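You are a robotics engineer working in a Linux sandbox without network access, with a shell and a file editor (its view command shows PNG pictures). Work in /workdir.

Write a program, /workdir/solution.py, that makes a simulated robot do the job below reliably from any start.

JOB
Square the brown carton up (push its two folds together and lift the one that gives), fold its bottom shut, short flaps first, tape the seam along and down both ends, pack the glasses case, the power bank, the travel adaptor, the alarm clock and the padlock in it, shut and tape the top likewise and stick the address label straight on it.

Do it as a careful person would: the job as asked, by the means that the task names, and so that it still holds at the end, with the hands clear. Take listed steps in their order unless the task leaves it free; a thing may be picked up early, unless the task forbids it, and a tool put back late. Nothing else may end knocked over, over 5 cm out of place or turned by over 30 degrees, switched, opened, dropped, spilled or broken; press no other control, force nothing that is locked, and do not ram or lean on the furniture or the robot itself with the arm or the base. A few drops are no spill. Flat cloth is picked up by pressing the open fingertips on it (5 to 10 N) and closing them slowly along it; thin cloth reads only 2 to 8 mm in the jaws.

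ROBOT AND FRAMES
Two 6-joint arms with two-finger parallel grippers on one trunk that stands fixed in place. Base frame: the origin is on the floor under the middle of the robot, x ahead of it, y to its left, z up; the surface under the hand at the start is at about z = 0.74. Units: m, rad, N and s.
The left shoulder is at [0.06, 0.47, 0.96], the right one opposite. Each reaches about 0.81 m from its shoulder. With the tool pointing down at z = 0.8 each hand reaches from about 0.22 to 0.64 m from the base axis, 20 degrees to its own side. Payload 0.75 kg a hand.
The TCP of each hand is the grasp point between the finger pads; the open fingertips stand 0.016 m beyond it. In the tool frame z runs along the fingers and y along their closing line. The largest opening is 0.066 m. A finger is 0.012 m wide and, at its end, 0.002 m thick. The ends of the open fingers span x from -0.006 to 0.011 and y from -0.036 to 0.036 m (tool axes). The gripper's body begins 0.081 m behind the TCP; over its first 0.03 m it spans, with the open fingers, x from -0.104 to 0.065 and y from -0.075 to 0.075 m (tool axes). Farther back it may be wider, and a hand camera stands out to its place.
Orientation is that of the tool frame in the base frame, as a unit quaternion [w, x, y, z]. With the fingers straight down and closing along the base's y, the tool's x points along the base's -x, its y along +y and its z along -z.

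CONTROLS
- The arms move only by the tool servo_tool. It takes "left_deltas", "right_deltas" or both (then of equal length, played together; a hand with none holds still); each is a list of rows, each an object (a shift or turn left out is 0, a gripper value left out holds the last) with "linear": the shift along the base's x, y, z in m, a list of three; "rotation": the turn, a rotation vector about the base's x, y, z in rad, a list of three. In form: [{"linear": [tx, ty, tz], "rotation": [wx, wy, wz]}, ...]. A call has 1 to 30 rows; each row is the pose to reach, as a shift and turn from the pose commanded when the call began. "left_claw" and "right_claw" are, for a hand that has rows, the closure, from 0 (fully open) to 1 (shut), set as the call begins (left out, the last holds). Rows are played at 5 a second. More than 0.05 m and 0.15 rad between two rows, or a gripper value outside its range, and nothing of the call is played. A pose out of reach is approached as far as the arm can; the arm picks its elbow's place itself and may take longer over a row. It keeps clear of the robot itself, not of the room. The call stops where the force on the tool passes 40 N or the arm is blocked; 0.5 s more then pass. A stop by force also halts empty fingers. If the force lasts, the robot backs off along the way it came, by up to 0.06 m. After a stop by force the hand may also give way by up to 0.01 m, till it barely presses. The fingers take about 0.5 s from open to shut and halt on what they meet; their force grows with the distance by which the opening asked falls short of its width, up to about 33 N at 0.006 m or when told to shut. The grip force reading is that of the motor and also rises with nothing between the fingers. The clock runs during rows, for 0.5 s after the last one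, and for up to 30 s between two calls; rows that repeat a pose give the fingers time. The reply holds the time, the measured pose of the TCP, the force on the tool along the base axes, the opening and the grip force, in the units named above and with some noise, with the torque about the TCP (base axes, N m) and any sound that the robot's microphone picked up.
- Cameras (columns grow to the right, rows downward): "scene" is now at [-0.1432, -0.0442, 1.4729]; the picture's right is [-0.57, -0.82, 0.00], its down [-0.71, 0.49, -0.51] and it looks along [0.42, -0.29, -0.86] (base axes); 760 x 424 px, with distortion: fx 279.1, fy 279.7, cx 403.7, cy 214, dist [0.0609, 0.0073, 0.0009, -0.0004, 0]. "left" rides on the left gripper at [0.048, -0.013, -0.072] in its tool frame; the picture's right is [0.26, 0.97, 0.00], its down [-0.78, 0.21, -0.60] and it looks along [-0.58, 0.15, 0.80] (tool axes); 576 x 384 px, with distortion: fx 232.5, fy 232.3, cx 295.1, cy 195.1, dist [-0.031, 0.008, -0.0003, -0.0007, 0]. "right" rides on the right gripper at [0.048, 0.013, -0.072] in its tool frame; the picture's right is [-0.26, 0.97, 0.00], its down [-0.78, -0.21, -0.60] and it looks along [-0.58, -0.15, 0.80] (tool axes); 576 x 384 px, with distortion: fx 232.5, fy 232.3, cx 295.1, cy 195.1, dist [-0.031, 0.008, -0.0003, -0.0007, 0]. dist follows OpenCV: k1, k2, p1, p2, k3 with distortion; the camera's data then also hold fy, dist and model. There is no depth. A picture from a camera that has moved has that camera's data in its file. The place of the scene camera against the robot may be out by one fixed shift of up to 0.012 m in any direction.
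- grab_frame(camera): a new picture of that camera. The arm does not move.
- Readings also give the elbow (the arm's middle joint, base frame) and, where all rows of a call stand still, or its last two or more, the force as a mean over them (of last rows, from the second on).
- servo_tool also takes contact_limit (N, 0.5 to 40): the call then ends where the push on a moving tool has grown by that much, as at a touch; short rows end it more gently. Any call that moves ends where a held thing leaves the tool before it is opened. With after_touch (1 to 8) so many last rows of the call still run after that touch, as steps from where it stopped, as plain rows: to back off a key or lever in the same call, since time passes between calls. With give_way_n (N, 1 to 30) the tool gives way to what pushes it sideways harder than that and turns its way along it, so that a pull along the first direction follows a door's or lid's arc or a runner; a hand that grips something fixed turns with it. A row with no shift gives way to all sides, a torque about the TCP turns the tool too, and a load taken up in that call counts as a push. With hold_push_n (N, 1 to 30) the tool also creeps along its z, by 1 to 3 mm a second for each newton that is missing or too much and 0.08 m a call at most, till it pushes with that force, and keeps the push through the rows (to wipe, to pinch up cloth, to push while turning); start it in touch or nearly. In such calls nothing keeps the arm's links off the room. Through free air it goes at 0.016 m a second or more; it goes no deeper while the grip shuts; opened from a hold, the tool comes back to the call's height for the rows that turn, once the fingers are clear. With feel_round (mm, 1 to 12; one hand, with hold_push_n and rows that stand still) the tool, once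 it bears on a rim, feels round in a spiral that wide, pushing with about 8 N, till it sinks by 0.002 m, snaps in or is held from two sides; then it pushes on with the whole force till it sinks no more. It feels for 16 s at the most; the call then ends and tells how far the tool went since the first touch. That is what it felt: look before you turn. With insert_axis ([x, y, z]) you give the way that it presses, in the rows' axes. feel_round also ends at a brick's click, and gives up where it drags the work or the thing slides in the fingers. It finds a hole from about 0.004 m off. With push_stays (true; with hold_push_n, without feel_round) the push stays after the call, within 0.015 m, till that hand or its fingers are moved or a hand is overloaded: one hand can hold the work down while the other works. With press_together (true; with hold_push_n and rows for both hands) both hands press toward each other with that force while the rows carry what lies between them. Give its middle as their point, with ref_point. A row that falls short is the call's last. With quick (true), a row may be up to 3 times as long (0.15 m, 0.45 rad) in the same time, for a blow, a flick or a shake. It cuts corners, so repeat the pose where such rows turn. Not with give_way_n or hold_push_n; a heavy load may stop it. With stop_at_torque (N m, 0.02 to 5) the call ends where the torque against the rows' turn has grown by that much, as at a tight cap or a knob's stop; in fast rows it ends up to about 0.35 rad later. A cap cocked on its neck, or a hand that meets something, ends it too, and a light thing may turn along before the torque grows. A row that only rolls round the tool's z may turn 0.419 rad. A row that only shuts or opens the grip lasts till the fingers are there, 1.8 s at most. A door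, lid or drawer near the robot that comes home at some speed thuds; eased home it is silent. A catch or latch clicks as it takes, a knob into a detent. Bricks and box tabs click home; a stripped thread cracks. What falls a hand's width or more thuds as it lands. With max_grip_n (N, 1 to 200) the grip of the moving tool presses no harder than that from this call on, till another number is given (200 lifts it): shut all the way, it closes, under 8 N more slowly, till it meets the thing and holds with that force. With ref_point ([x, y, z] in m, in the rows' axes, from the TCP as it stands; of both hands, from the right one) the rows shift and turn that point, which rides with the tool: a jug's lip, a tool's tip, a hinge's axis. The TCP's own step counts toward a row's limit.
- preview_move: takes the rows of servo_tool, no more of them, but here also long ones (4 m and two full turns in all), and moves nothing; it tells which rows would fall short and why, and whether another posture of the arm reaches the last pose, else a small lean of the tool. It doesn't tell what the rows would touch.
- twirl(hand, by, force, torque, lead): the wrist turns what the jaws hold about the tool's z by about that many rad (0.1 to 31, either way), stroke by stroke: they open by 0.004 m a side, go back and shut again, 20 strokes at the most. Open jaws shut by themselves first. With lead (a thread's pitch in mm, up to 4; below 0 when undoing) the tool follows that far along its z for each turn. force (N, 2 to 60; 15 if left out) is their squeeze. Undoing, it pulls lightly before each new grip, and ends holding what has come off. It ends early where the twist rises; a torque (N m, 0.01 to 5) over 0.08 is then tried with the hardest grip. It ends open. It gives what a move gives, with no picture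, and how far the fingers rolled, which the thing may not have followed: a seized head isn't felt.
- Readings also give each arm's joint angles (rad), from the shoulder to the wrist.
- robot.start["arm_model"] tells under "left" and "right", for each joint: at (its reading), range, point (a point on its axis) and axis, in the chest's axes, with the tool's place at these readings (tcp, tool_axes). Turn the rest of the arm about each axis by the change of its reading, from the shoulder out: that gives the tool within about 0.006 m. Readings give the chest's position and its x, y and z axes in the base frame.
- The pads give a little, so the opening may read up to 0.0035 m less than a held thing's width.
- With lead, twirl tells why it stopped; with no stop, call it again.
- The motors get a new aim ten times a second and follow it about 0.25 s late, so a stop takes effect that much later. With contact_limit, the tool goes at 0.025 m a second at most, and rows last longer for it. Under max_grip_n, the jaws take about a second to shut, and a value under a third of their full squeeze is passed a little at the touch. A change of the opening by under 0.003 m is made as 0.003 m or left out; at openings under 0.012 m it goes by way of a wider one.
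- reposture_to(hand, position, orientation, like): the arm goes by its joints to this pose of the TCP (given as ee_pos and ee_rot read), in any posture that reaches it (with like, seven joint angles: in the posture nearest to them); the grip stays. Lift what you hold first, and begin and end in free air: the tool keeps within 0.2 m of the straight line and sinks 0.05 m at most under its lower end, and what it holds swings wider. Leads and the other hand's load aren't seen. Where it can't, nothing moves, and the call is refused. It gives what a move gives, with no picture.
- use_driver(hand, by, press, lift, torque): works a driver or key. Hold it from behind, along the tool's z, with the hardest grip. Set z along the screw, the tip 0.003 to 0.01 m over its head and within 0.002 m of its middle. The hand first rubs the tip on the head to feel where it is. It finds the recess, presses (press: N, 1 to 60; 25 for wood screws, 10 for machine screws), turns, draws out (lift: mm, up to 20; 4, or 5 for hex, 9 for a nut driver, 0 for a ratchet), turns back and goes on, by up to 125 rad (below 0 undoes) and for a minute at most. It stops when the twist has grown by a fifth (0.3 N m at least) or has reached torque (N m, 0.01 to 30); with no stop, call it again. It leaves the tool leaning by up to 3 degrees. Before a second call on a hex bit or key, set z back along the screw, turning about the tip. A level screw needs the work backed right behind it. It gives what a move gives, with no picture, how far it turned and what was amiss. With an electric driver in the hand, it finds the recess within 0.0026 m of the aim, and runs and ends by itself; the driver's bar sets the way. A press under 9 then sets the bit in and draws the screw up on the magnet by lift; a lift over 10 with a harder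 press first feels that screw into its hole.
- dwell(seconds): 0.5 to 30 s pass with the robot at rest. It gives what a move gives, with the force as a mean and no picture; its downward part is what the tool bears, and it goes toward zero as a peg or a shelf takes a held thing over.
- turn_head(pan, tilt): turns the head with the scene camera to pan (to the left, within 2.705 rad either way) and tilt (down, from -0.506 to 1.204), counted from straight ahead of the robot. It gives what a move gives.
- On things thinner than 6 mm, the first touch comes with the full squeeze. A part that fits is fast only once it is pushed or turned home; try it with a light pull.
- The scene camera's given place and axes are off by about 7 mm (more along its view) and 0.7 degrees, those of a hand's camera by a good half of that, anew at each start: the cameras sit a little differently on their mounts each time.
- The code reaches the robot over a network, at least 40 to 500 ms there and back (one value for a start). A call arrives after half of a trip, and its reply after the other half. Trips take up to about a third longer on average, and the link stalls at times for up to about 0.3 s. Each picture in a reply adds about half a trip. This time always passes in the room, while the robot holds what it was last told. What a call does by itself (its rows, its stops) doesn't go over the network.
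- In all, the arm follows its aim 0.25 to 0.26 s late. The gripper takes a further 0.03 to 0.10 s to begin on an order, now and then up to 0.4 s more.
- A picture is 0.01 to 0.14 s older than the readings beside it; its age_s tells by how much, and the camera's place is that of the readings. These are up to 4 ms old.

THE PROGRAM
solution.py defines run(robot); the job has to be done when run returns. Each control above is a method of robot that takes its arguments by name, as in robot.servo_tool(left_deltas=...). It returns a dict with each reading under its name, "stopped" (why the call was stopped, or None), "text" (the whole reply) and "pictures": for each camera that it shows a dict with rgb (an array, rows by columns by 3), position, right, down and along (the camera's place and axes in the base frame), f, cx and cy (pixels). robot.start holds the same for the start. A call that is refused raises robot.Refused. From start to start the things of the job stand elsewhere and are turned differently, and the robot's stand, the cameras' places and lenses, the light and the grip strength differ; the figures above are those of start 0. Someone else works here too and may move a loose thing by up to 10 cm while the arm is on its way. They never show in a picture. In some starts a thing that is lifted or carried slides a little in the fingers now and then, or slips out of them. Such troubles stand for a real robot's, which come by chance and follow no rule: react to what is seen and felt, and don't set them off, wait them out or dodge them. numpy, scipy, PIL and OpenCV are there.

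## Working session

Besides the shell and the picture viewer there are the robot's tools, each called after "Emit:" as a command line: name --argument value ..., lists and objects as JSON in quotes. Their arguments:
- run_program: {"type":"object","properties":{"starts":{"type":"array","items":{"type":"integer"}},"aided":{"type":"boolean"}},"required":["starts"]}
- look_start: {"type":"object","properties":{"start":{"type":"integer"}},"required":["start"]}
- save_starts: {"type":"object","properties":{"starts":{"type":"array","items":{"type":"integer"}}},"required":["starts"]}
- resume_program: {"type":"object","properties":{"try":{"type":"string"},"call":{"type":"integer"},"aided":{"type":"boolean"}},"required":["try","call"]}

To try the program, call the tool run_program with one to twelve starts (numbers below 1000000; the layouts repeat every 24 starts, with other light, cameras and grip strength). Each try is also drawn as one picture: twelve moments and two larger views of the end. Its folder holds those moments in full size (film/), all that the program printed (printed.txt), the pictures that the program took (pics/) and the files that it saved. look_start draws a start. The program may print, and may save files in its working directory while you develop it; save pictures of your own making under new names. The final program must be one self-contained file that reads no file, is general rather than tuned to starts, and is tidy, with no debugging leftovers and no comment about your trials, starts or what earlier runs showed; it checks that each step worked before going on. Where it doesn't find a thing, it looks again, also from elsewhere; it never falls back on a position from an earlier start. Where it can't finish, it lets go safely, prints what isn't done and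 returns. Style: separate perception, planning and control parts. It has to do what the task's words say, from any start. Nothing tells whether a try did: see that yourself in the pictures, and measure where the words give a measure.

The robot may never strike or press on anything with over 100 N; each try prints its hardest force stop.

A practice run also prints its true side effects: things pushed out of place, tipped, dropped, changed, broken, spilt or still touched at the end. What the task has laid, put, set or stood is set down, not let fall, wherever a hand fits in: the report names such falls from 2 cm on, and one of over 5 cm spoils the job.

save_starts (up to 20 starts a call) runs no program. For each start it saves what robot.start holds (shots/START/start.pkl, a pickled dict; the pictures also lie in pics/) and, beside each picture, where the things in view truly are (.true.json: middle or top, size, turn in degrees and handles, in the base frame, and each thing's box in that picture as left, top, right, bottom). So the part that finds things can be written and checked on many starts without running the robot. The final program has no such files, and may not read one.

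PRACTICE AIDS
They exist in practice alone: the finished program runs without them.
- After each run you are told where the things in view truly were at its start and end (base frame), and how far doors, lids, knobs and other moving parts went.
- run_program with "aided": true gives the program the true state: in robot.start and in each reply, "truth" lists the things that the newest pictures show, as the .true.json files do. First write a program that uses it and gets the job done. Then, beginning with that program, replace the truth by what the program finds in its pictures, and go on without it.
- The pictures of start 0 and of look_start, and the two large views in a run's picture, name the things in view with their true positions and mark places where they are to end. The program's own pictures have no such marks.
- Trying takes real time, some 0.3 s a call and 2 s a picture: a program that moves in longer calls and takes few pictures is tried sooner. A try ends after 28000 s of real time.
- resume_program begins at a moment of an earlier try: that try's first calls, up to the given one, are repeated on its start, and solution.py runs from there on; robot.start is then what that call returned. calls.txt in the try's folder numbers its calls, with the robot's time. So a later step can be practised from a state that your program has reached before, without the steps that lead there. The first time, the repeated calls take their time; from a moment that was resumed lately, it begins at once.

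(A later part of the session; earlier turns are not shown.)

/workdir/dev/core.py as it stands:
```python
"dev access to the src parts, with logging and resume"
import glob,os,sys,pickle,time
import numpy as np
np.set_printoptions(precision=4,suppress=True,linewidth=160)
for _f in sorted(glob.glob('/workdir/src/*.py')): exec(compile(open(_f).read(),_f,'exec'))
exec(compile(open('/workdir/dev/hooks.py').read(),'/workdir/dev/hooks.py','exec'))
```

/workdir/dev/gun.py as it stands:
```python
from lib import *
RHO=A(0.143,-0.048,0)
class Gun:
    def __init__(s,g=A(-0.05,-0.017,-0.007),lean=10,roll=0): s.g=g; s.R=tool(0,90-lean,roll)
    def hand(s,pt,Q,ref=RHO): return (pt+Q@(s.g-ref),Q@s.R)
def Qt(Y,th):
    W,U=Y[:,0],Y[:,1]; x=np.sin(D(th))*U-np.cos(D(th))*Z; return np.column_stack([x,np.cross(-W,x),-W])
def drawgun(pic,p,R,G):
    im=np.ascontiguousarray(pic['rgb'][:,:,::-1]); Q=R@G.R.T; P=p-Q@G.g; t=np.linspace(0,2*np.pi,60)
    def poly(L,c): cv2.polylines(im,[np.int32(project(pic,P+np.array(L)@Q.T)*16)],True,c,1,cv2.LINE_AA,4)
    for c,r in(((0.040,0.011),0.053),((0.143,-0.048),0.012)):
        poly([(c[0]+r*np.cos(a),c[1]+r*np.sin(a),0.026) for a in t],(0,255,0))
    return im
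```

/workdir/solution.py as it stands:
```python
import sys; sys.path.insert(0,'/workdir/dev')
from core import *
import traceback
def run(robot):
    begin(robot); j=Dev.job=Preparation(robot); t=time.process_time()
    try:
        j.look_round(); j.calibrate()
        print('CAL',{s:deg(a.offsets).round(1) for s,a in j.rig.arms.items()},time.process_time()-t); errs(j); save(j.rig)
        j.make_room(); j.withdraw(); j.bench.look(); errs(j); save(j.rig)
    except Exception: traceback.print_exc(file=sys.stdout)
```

```bash
cd /workdir; wc dev/steps.py dev/gun.py dev/pack.py; cat dev/steps.py
```

```text
  111   360  8184 dev/steps.py
   13    40   708 dev/gun.py
   37   123  2611 dev/pack.py
  161   523 11503 total
from gun import *
def close(b,ztop,pose=None):
    HL,HR=b.h['left'],b.h['right']; S={}
    def look():
        b.see(); c,w=pose(b) if pose else boxpose(b,ztop); Y=Rz(D(w)); S.update(c=c,Y=Y,W=Y[:,0],U=Y[:,1]); print(c,w); return c,Y,Y[:,0],Y[:,1]
    c,Y,W,U=look()
    def flap(sg,a,r,out=0):
        a=D(a); return c+U*sg*0.1267-Z*0.0035+r*(-sg*np.sin(a)*U+np.cos(a)*Z)+(0.0018+out)*(sg*np.cos(a)*U+np.sin(a)*Z)
    def ns(sg,a): a=D(a); return -(sg*np.cos(a)*U+np.sin(a)*Z)
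    def P(sg,a,out=0): return at(flap(sg,a,0.06,out+0.003),Y@tool(-90*sg,np.interp(a,(0,90,125),(35,45,53)),0))
    b.jump('left',*P(1,0,0.04),then=[P(1,122)]); b.jump('right',*P(-1,0,0.04),then=[P(-1,122)])
    b.move(left=P(1,0),right=P(-1,0),v=0.05)
    for a in (8,20,40,60,80,100,122):
        HL.F=ns(1,a)*6; HR.F=ns(-1,a)*6; b.move(left=P(1,a),right=P(-1,a),v=0.05)
    b.wait(5); b.see(); HL.F=HR.F=Z*0
    b.move(left=[P(1,95),P(1,70),P(1,70,0.03)],right=[P(-1,95),P(-1,70),P(-1,70,0.03)],v=0.06)
    b.move(left=(HL.dp+Z*0.03+U*0.11,None),right=(HR.dp+Z*0.08,None),claw={'left':0.4},v=0.08)
    c,Y,W,U=look()
    def FK(h): return at(c-W*0.005+Z*(h-0.0017),Y@tool(0,76,0))
    b.jump('right',*FK(0.11),then=[FK(0)]); b.move(right=FK(0.045),v=0.06); b.pic('right'); HR.F=-Z*5; b.move(right=FK(-0.008),v=0.03); b.pic('right')
    c,Y,W,U=look()
    def lf(sg,a,r,out): a=D(a); return c+W*sg*0.0995+r*(-sg*np.sin(a)*W+np.cos(a)*Z)+(0.0018+out)*(sg*np.cos(a)*W+np.sin(a)*Z)
    def nf(sg,a): a=D(a); return -(sg*np.cos(a)*W+np.sin(a)*Z)
    def FL(sg,a,u=0.10): return at(lf(sg,a,0.08,-0.0017)+U*(u+0.003),rv(-U*sg*D(a))@Y@tool(-90,15,0))
    def FF(sg,a,t): return nf(sg,a)*6+(sg*np.sin(D(a))*W-np.cos(D(a))*Z)*t*np.cos(D(a))
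    def pinch(sg):
        b.jump('left',*FL(sg,0,0.165),then=[FL(sg,0),FL(sg,40),FL(sg,78)]); b.move(left=FL(sg,0,0.15),claw={'left':0.4}); b.move(left=FL(sg,0),v=0.05)
        b.grip('left',1,6,max_grip_n=20)
    pinch(1)
    for a in (10,22,35,48): HL.F=FF(1,a,9); b.move(left=FL(1,a),v=0.03)
    HR.F=Z*0; b.move(right=[(HR.dp+Z*0.05,None),(HR.dp+Z*0.14-W*0.03,None),(HR.dp+Z*0.14-W*0.03-U*0.1,None)],v=0.08); b.see()
    HL.F=FF(1,78,8); b.move(left=[FL(1,64),FL(1,78)],v=0.03); b.wait(4)
    HL.F=nf(1,78)*3; b.grip('left',0.75,3); HL.F=Z*0; b.move(left=[FL(1,60),FL(1,45),FL(1,45,0.165)],v=0.05); c,Y,W,U=look()
    pinch(-1); HL.F=-Z*12; b.grip('left',1,4)
    for a in (10,22,35,55,78): HL.F=FF(-1,a,13); b.move(left=FL(-1,a),v=0.03)
    c,Y,W,U=look()
    def FR(a,out=0): return at(lf(-1,a,0.06,out+0.003)-U*0.02,Y@tool(0,60,0))
    p,R=FR(78,0.05); b.jump('right',p+Z*0.04,R,then=[FR(90)]); b.move(right=[(p,R),FR(78)],v=0.06); HR.F=nf(-1,78)*5; b.grip('right',0,3)
    HL.F=Z*0; b.grip('left',0.75,3); b.move(left=FL(-1,78,0.17),v=0.05)
    HR.F=-Z*15; b.move(right=FR(90),v=0.015); c,Y,W,U=look()
    def HS(a,out=0): return at(lf(1,a,np.interp(a,(40,90),(0.075,0.066)),out+0.003)+U*0.09-W*0.0335,Y@tool(-90,45,0))
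    p,R=HS(37,0.025); b.jump('left',p+U*0.06+Z*0.02,R,then=[HS(90)]); b.move(left=(p,R),claw={'left':0}); b.move(left=HS(37),v=0.04)
    for a in (55,72,90): HL.F=nf(1,a)*6-Z*1.5; b.move(left=HS(a),v=0.04)
    HL.F=-Z*20; b.grip('left',0,6); HR.F=Z*0; b.move(right=(HR.dp+Z*0.1-W*0.05,None),v=0.06); look()
    b.jump('right',A(0.4,-0.55,0.98),DOWN)
def gunpick(b,P,yaw,lean=44):
    HR=b.h['right']; Q=Rz(D(yaw)); G=Gun(A(-0.037,-0.017,-0.007),lean,180); O=np.zeros(3)
    p,R=G.hand(P,Q,O)
    q=min(ik('right',p,R),key=lambda q:abs(q[3]-1.5)+abs(q[5]-1.2)); up=p-R[:,2]*0.03+Z*0.06
    b.jump('right',up+Z*0.05,R,like=near('right',up+Z*0.05,R,q)); b.move(right=(up,R),claw={'right':0}); b.pic('right')
    b.move(right=[(p-R[:,2]*0.03,R),(p,R)],v=0.05); b.grip('right',1,6,max_grip_n=200); b.pic('right')
    HR.load=(0.37,G.R.T@(A(0.03,0,0)-G.g)); b.move(right=(p+Z*0.12,R),v=0.1); b.pic('right'); b.see('scene','gun')
    return G
def tape(b,G,c,w,N=6.5,skip=False):
    HL,HR=b.h['left'],b.h['right']; Y=Rz(D(w)); W,U=Y[:,0],Y[:,1]; RH=G.R.T@(RHO-G.g); HR.Fat=RH; off=np.zeros(3)
    def T(u,z,th): return G.hand(c+off+U*u+Z*z,Qt(Y,th))
    def where(): r=HR.p+HR.R@RH-c; print('      roller u,w,z',(A(r@U,r@W,r[2])*1000).round(0),'tz',round(HR.t@HR.R[:,2],2),HR.open); return r
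    def go(u,z,th,F,v=0.04,L=None):
        HR.F=F
        if L is None: b.move(right=T(u,z,th),v=v,w=0.35,quiet=True)
        else: HL.F=L; b.move(right=T(u,z,th),left=(None,None),v=v,w=0.35,quiet=True)
        print(b.n,end=''); return where()
    if skip=='tools': return T,go
    if not skip:
        b.glide('right',*T(-0.2,-0.03,55),like=D([-24,34,85,77,73,-55])); where(); b.see('scene','gun'); b.pic('right')
        go(-0.152,-0.05,55,Z*0); go(-0.1405,-0.05,55,U*N,0.01); r=go(-0.1405,-0.049,55,U*N,0.002); off+=U*np.clip(r@U+0.1405,-0.008,0.008)
        go(-0.1405,-0.028,53,U*N+Z); go(-0.1405,-0.008,45,U*N+Z); b.see('scene','gun')
        go(-0.140,0.006,32,U*3+Z); go(-0.132,0.013,20,U*2.5); go(-0.12,0.012,8,U*1.5-Z*2.5); go(-0.11,0.012,0,U*1.5-Z*N); r=go(-0.09,0.012,-6,U*1.5-Z*N); off+=Z*np.clip(r[2]-0.012,-0.006,0.006); b.see('scene','gun'); b.pic('left')
        go(-0.04,0.012,-9,U*1.5-Z*N); go(0.02,0.012,-12,U*1.5-Z*N); b.see('scene','gun'); b.pic('left')
        HL.F=Z*0; b.grip('left',0,8)
        p,R=at(c+U*0.108+W*0.078+Z*0.002,Y@tool(-112,28,0))
        b.move(left=[(HL.dp+Z*0.025+U*0.01,None),(p+Z*0.02,R),(p,R)],claw={'left':0.65},v=0.06); HL.F=-Z*24; b.grip('left',0.65,10); b.see('scene','gun'); b.pic('left')
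    go(0.06,0.012,-18,U*1.5-Z*N,0.025); go(0.09,0.012,-26,U*1.5-Z*N,0.025); go(0.117,0.012,-33,U-Z*N,0.02)
    go(0.12,0.012,-45,-Z*2); go(0.136,0.012,-60,Z*0); go(0.143,-0.002,-63,Z*0,0.02,-Z*24+U*2); go(0.141,-0.012,-63,-U*2,0.02,-Z*24+U*4)
    for f in (5,7,9,11,13):
        go(0.1405,-0.012-f*0.0001,-63,-U*f-Z*1.5,0.0004)
        if 'heard: rip' in b.last['text']: break
    b.see('scene','gun')
    for z in (-0.024,-0.036,-0.048,-0.058): go(0.1405,z,-63,-U*(f+2)-Z*1.5,0.02)
    b.see('scene','gun')
    for th in range(-45,-15,7):
        go(0.1405,-0.052,th,-U*3.5,0.06,-Z*24+U*2)
        if 'snap' in b.last['text']: break
    go(0.175,-0.045,th,Z*0,L=-Z*20); b.move(right=[T(0.175,0.06,-35),T(-0.1,0.08,0),T(-0.25,0.08,30)],v=0.12); HL.F=Z*0; b.grip('left',0.65,8)
    b.move(left=[(HL.dp+Z*0.04+U*0.03,None),(c+U*0.23+Z*0.06,Y@tool(-90,25,0))]); b.pic('left'); b.see('scene','gun')
def seam(b,c,w,cam='scene',name='seam'):
    Y=Rz(D(w)); p=b.pic(cam)
    top=planeview(p,c,-Y[:,1],-Y[:,0],(-0.16,0.16),(-0.05,0.05),0.0005,0.02)
    cv2.imwrite(f'my/{b.n:03d}_{name}.png',top)
def gunback(b,G,P,yaw):
    HR=b.h['right']; Q=Rz(D(yaw)); O=np.zeros(3); p,R=G.hand(P,Q,O); HR.Fat=O
    q=min(ik('right',p,R),key=lambda q:abs(q[3]-1.5)+abs(q[5]-1.2))
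    b.glide('right',p+Z*0.1,R,like=near('right',p+Z*0.1,R,q)); b.see('scene','gun')
    b.move(right=[(p+Z*0.015,R)],v=0.08); b.move(right=[(p-Z*0.003,R)],v=0.02); b.see('scene','gun'); HR.load=None
    b.grip('right',0.3,5); b.move(right=[(p-R[:,2]*0.03+Z*0.01,R),(p-R[:,2]*0.03+Z*0.12,R)],v=0.08); b.see('scene','gun')
def flip(b,c,w,push=0.04,F=9):
    HL,HR=b.h['left'],b.h['right']; Y=Rz(D(w)); W,U=Y[:,0],Y[:,1]; c=A(c[0],c[1],0.882)
    def H(sg,ctr,a,gap=0.0): 
        pitch=np.interp(a,(110,180),(0,16))
        return at(ctr+U*sg*(0.1285+gap),rv(-U*D(a-180))@Y@tool(-90*sg,pitch,0))
    c1=c+U*push
    seq=[(0,0.895),(20,0.925),(45,0.935),(70,0.93),(100,0.90),(130,0.885),(155,0.865),(180,0.83),(180,0.805),(180,0.793)]
    path=lambda sg:[H(sg,A(c1[0],c1[1],z),a) for a,z in seq]
    b.jump('left',*H(1,c1,0,0.03),then=path(1)); b.jump('right',*H(-1,c,0,0.035),then=path(-1))
    b.move(left=H(1,c1,0,0.012),right=H(-1,c,0,0.03),claw={'left':0,'right':0}); b.pic('right'); b.move(right=H(-1,c1,0),v=0.03); b.move(left=H(1,c1,0),v=0.03)
    HL.F=-U*F; HR.F=U*F; b.move(left=(None,None),right=(None,None)); b.rows({k:[(b.h[k].dp,b.h[k].dR)]*4 for k in SH}); b.see()
    for i,(l,r) in enumerate(zip(path(1),path(-1))):
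        b.move(left=l,right=r,v=0.06,w=0.5)
        if i%2: b.see()
    HL.F=HR.F=Z*0; b.rows({k:[(b.h[k].dp,b.h[k].dR)]*4 for k in SH})
    b.move(left=(HL.dp+U*0.04+Z*0.02,None),right=(HR.dp-U*0.04+Z*0.02,None)); b.see()
```

```bash
cd /workdir; ls runs/031*/ | head -20
```

```text
calls.txt
film
film.png
log.txt
my
pics
printed.txt
solution.py
st
```

```bash
cd /workdir; for r in 028 031 034 044 087; do echo "#### $r"; cat runs/$r*/solution.py | grep -v '^import\|^from' | cut -c1-260; done; echo; cat dev/exp_sq.py dev/exp_stand4.py | cut -c1-260
```

```text
#### 028
def run(robot):
    b=begin(robot,(26,58)); HL,HR=b.h['left'],b.h['right']
    c=A(0.497,-0.126,0.7435); U=A(0,1,0); W=A(1,0,0); eR=A(-0.006,0,0.016)
    def R_(a):
        p=c-U*0.1215+0.1965*(-np.cos(D(a))*U+np.sin(D(a))*Z)-0.0065*Z-U*0.12*np.tan(D(max(a-88,0)))
        return at(p,tool(90,np.interp(a,(20,70,90,130),(85,120,112,95))),eR)
    a0=75
    for a,F,V in ((90,4,4),(105,5,6),(120,3,7),(135,1,7),(110,2,4),(90,2,2),(60,1,0),(40,0,0),(25,0,0)):
        HL.F=A(0,-F,-1); HR.F=A(0,F,-V); aa=np.linspace(a0,a,4)[1:]; a0=a
        b.move(left=(HL.dp,None),right=[R_(x) for x in aa],v=0.05); b.see()
    HL.F=HR.F=A(0,0,0)
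    b.move(left=(HL.dp+A(0,0.01,0.1),None),right=(HR.dp+A(0,-0.03,0.05),None),v=0.06); b.see()
#### 031
def run(robot):
    b=begin(robot,(28,64)); HL,HR=b.h['left'],b.h['right']
    U=A(0,1,0); eR=A(-0.0015,0,0.016)
    def R_(a,y): return at(A(0.497,y,0.7435+0.188*np.sin(D(a))-0.0035*np.cos(D(a))),tool(90,np.interp(a,(120,150),(100,70))),eR)
    HL.F=A(0,-3,0); HR.F=A(0,3,-5)
    b.move(left=(HL.dp,None),right=R_(133,-0.2),v=0.03); b.see()
    HL.F=A(0,0,0); HR.F=A(0,0,-6)
    b.move(left=(HL.dp+A(-0.01,0.04,0.01),None),right=R_(140,-0.2),v=0.03); b.see()
    b.move(left=(HL.dp+A(-0.05,0.15,0.15),None),v=0.15); b.see()
    for a in (155,168,176): b.move(right=R_(a,-0.2),v=0.04); b.see()
    b.wait(5); HR.F=A(0,0,-2)
    for a,y in ((160,-0.2),(140,-0.2),(120,-0.21),(100,-0.24)): b.move(right=R_(a,y),v=0.04); b.see()
    HR.F=A(0,0,0); b.move(right=(HR.dp+A(0,-0.05,0.0),None),v=0.04); b.see();  b.move(right=(HR.dp+A(0,-0.1,0.0),None),v=0.04); b.see()
#### 034
def run(robot):
    b=begin(robot,(31,89)); HL,HR=b.h['left'],b.h['right']
    c=A(0.498,-0.117,0.7435); Y=Rz(D(2)); U=Y[:,1]; W=Y[:,0]; a=95.7
    def wall(sg,a,s,out=0): a=D(a); return c+U*sg*0.1215+s*(-np.cos(a)*U+np.sin(a)*Z)+sg*(0.0035+out)*(np.sin(a)*U+np.cos(a)*Z)
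    s=0.12; RL=Y@tool(-90,0,90); RR=Y@tool(90,0,0)
    m=c+Z*0.095; pl=wall(1,90,s)-m; pr=wall(-1,90,s)-m
    def both(t,z):
        Q=rv(U*D(t)); f=t/90; Yw=Rz(D(18*f)); p=A(m[0]-0.04*f,m[1]-0.05*f,z)
        return at(p+Yw@Q@pl,Yw@Q@RL),at(p+Yw@Q@pr,Yw@Q@RR),Yw@U
    T=((0,0.86),(25,0.905),(50,0.925),(75,0.912),(90,0.895),(90,0.883)); P=[both(*t) for t in T]
    b.rows({'left':[(HL.dp,HL.dR)]*3,'right':[(HR.dp,HR.dR)]*3},{'left':0,'right':0})
    b.jump('left',*at(wall(1,a,s,0.05),RL),then=[p[0] for p in P]); b.jump('right',*at(wall(-1,a,s,0.05),RR),then=[p[1] for p in P])
    b.move(left=at(wall(1,a,s,0.005),RL),right=at(wall(-1,a,s,0.005),RR),v=0.05); b.see()
    HL.F=-U*10+Z*0.6; HR.F=U*10+Z*0.6; b.rows({'left':[at(wall(1,90,s),RL)]*5,'right':[at(wall(-1,90,s),RR)]*5}); b.see()
    for l,r,U2 in P:
        HL.F=-U2*10+Z*0.6; HR.F=U2*10+Z*0.6; b.move(left=l,right=r,v=0.05); b.see()
    HL.F=HR.F=A(0,0,0)
    for i in range(2): b.move(left=(HL.dp+U2*0.02,None),right=(HR.dp-U2*0.02,None),v=0.03); b.see()
#### 044
def run(robot):
    b=begin(robot,(43,170)); HL,HR=b.h['left'],b.h['right']
    b.see(); c,w=boxpose(b,0.934); Y=Rz(D(w)); W=Y[:,0]; U=Y[:,1]; print(c,w)
    def lf(sg,a,r,out): a=D(a); return c+W*sg*0.0945+r*(-sg*np.sin(a)*W+np.cos(a)*Z)+(0.0035+out)*(sg*np.cos(a)*W+np.sin(a)*Z)
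    def nf(sg,a): a=D(a); return -(sg*np.cos(a)*W+np.sin(a)*Z)
    def FL(sg,a,u=0.10): return at(lf(sg,a,0.08,-0.0017)+U*u,rv(-U*sg*D(a))@Y@tool(-90,15,0))
    def FF(sg,a,t): return nf(sg,a)*6+(sg*np.sin(D(a))*W-np.cos(D(a))*Z)*t*np.cos(D(a))
    def FR(a,out=0): return at(lf(-1,a,0.06,out+0.003)-U*0.02,Y@tool(0,60,0))
    p,R=FR(78,0.05); b.jump('right',p+Z*0.04,R,then=[FR(90)]); b.move(right=[(p,R),FR(78)],v=0.06); HR.F=nf(-1,78)*5; b.grip('right',0,3); b.see()
    HL.F=Z*0; b.grip('left',0.75,3); b.move(left=FL(-1,78,0.17),v=0.05); b.see()
    HR.F=-Z*15; b.move(right=FR(90),v=0.015); b.see()
    c,w=boxpose(b,0.934); Y=Rz(D(w)); W=Y[:,0]; U=Y[:,1]; print(c,w)
    def HS(a,out=0): return at(lf(1,a,np.interp(a,(40,90),(0.075,0.0615)),out+0.003)+U*0.09-W*0.0335,Y@tool(-90,45,0))
    p,R=HS(37,0.025); b.jump('left',p+U*0.06+Z*0.02,R,then=[HS(90)]); b.move(left=(p,R),claw={'left':0}); b.move(left=HS(37),v=0.04); b.see()
    for a in (55,72,90):
        HL.F=nf(1,a)*6-Z*1.5; b.move(left=HS(a),v=0.04); b.see()
    HL.F=-Z*20; b.grip('left',0,6); HR.F=Z*0; b.move(right=(HR.dp+Z*0.1-W*0.05,None),v=0.06); b.see('scene'); b.pic('right')
    b.jump('right',A(0.4,-0.55,0.98),DOWN); b.see('right','gun'); b.see('scene','gun')
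#### 087
def run(robot):
    r=begin(robot,(85,302)); L,R=r.left,r.right
    box=Frame(0.454,-0.247,27); top=0.9365
    def H(u,z,pitch): return tip_at(box.at(0,u+0.045,top+z),box.tool(-90,pitch,90))
    r.move(left=shifted(L.aim,vec(-0.08,0,0.1)))
    r.travel('right',tip_at(box.at(-0.13,0.0,top+0.07),box.tool(20,40,0)),claw=0)
    r.travel('left',H(0.03,0.125,15),then=[H(0.046,0.006,42)]); see(r,'right','label')
    for u,z,p in ((0.025,0.08,18),(0.032,0.055,24),(0.04,0.03,32),(0.046,0.006,42)):
        r.move(left=H(u,z,p),speed=0.03); see(r,'right','label')
    r.grip('left',0.88,5); see(r,'right','label')
    for u,z in ((0.06,0.008),(0.08,0.01),(0.12,0.03)):
        r.move(left=H(u,z,42),speed=0.03); see(r,'right','label')
    see(r,'scene','label')

import sys; sys.path.insert(0,'/workdir/dev')
from lib import *
def run(robot):
    b=begin(robot,(22,12)); HL,HR=b.h['left'],b.h['right']
    b.see('scene','adaptor'); b.see('left','adaptor')
    t=b.truth['travel adaptor']; 
    for p,R,q in ((A(*t['centre'])+Z*0.002,tool(t['yaw']+90,55),A(0.59,0.33,0.762)),(A(0.427,0.128,0.762),tool(3,80),A(0.36,0.26,0.763))):
        b.jump('left',p+Z*0.07,R); b.move(left=(p,R),v=0.06); b.grip('left',1,4)
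        if q[0]<0.4: R2=tool(-87,80)
        else: R2=R
        r=b.move(left=[(p+Z*0.07,R),(q+Z*0.07,R2),(q,R2)],v=0.12)
        if r['stopped']: return
        b.grip('left',0,3); b.move(left=(q+Z*0.09,R2))
        break
    c=A(0.497,-0.145,0.7435); U=A(0,1,0); W=A(1,0,0)
    RL=tool(-68,53,-90); RR=tool(90,85); eR=A(-0.006,0,0.016)
    b.grip('left',1)
    pr=c-U*0.318; RV=tool(90,90)
    b.jump('right',*at(pr+A(0,-0.008,0.08),RV,eR)); b.move(right=at(pr-U*0.008+Z*0.002,RV,eR),v=0.06)
    c=c+U*0.025; pl=c+U*0.1245-W*0.02+A(0,0,-0.0015); pr=c-U*0.318
    b.move(right=at(pr-U*0.003,RR,eR),v=0.04); b.see()
    b.jump('left',*at(pl+A(0,0.01,0.08),RL)); 
    b.move(left=at(pl+U*0.008,RL),v=0.06); b.see()
    HL.F=A(0,-18,-1); HR.F=A(0,18,0); b.rows({'left':[at(pl,RL)]*9,'right':[at(pr,RR,eR)]*9}); b.see()
    def R_(a):
        p=c-U*0.1215+0.1965*(-np.cos(D(a))*U+np.sin(D(a))*Z)-0.0065*Z
        return at(p,tool(90,85+15*np.clip((a-20)/40,0,1)),eR)
    def L_(a):
        f=np.clip((a-45)/45,0,1); return at(pl,tool(-68,53-10*f,-90))
    a0=2
    for a,F,V in ((8,18,0),(14,15,1),(25,10,1.5),(45,6,2),(70,4,3),(85,3,4)):
        HL.F=A(0,-F,-1); HR.F=A(0,F,-V); aa=np.linspace(a0,a,4)[1:]; a0=a
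        b.move(left=[L_(x) for x in aa],right=[R_(x) for x in aa],v=0.05); b.see()
        if b.truth['brown carton left wall']['now']<4: return
import sys; sys.path.insert(0,'/workdir/dev')
from lib import *
def run(robot):
    b=begin(robot,(31,89)); HL,HR=b.h['left'],b.h['right']
    c=A(0.498,-0.117,0.7435); Y=Rz(D(2)); U=Y[:,1]; W=Y[:,0]; a=95.7
    def wall(sg,a,s,out=0): a=D(a); return c+U*sg*0.1215+s*(-np.cos(a)*U+np.sin(a)*Z)+sg*(0.0035+out)*(np.sin(a)*U+np.cos(a)*Z)
    s=0.12; RL=Y@tool(-90,0,90); RR=Y@tool(90,0,0)
    m=c+Z*0.095; pl=wall(1,90,s)-m; pr=wall(-1,90,s)-m
    def both(t,z):
        Q=rv(U*D(t)); f=t/90; Yw=Rz(D(18*f)); p=A(m[0]-0.04*f,m[1]-0.05*f,z)
        return at(p+Yw@Q@pl,Yw@Q@RL),at(p+Yw@Q@pr,Yw@Q@RR),Yw@U
    T=((0,0.86),(25,0.905),(50,0.925),(75,0.912),(90,0.895),(90,0.883)); P=[both(*t) for t in T]
    b.rows({'left':[(HL.dp,HL.dR)]*3,'right':[(HR.dp,HR.dR)]*3},{'left':0,'right':0})
    b.jump('left',*at(wall(1,a,s,0.05),RL),then=[p[0] for p in P]); b.jump('right',*at(wall(-1,a,s,0.05),RR),then=[p[1] for p in P])
    b.move(left=at(wall(1,a,s,0.005),RL),right=at(wall(-1,a,s,0.005),RR),v=0.05); b.see()
    HL.F=-U*10+Z*0.6; HR.F=U*10+Z*0.6; b.rows({'left':[at(wall(1,90,s),RL)]*5,'right':[at(wall(-1,90,s),RR)]*5}); b.see()
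    for l,r,U2 in P:
        HL.F=-U2*10+Z*0.6; HR.F=U2*10+Z*0.6; b.move(left=l,right=r,v=0.05); b.see()
    HL.F=HR.F=A(0,0,0)
    for i in range(2): b.move(left=(HL.dp+U2*0.02,None),right=(HR.dp-U2*0.02,None),v=0.03); b.see()
```

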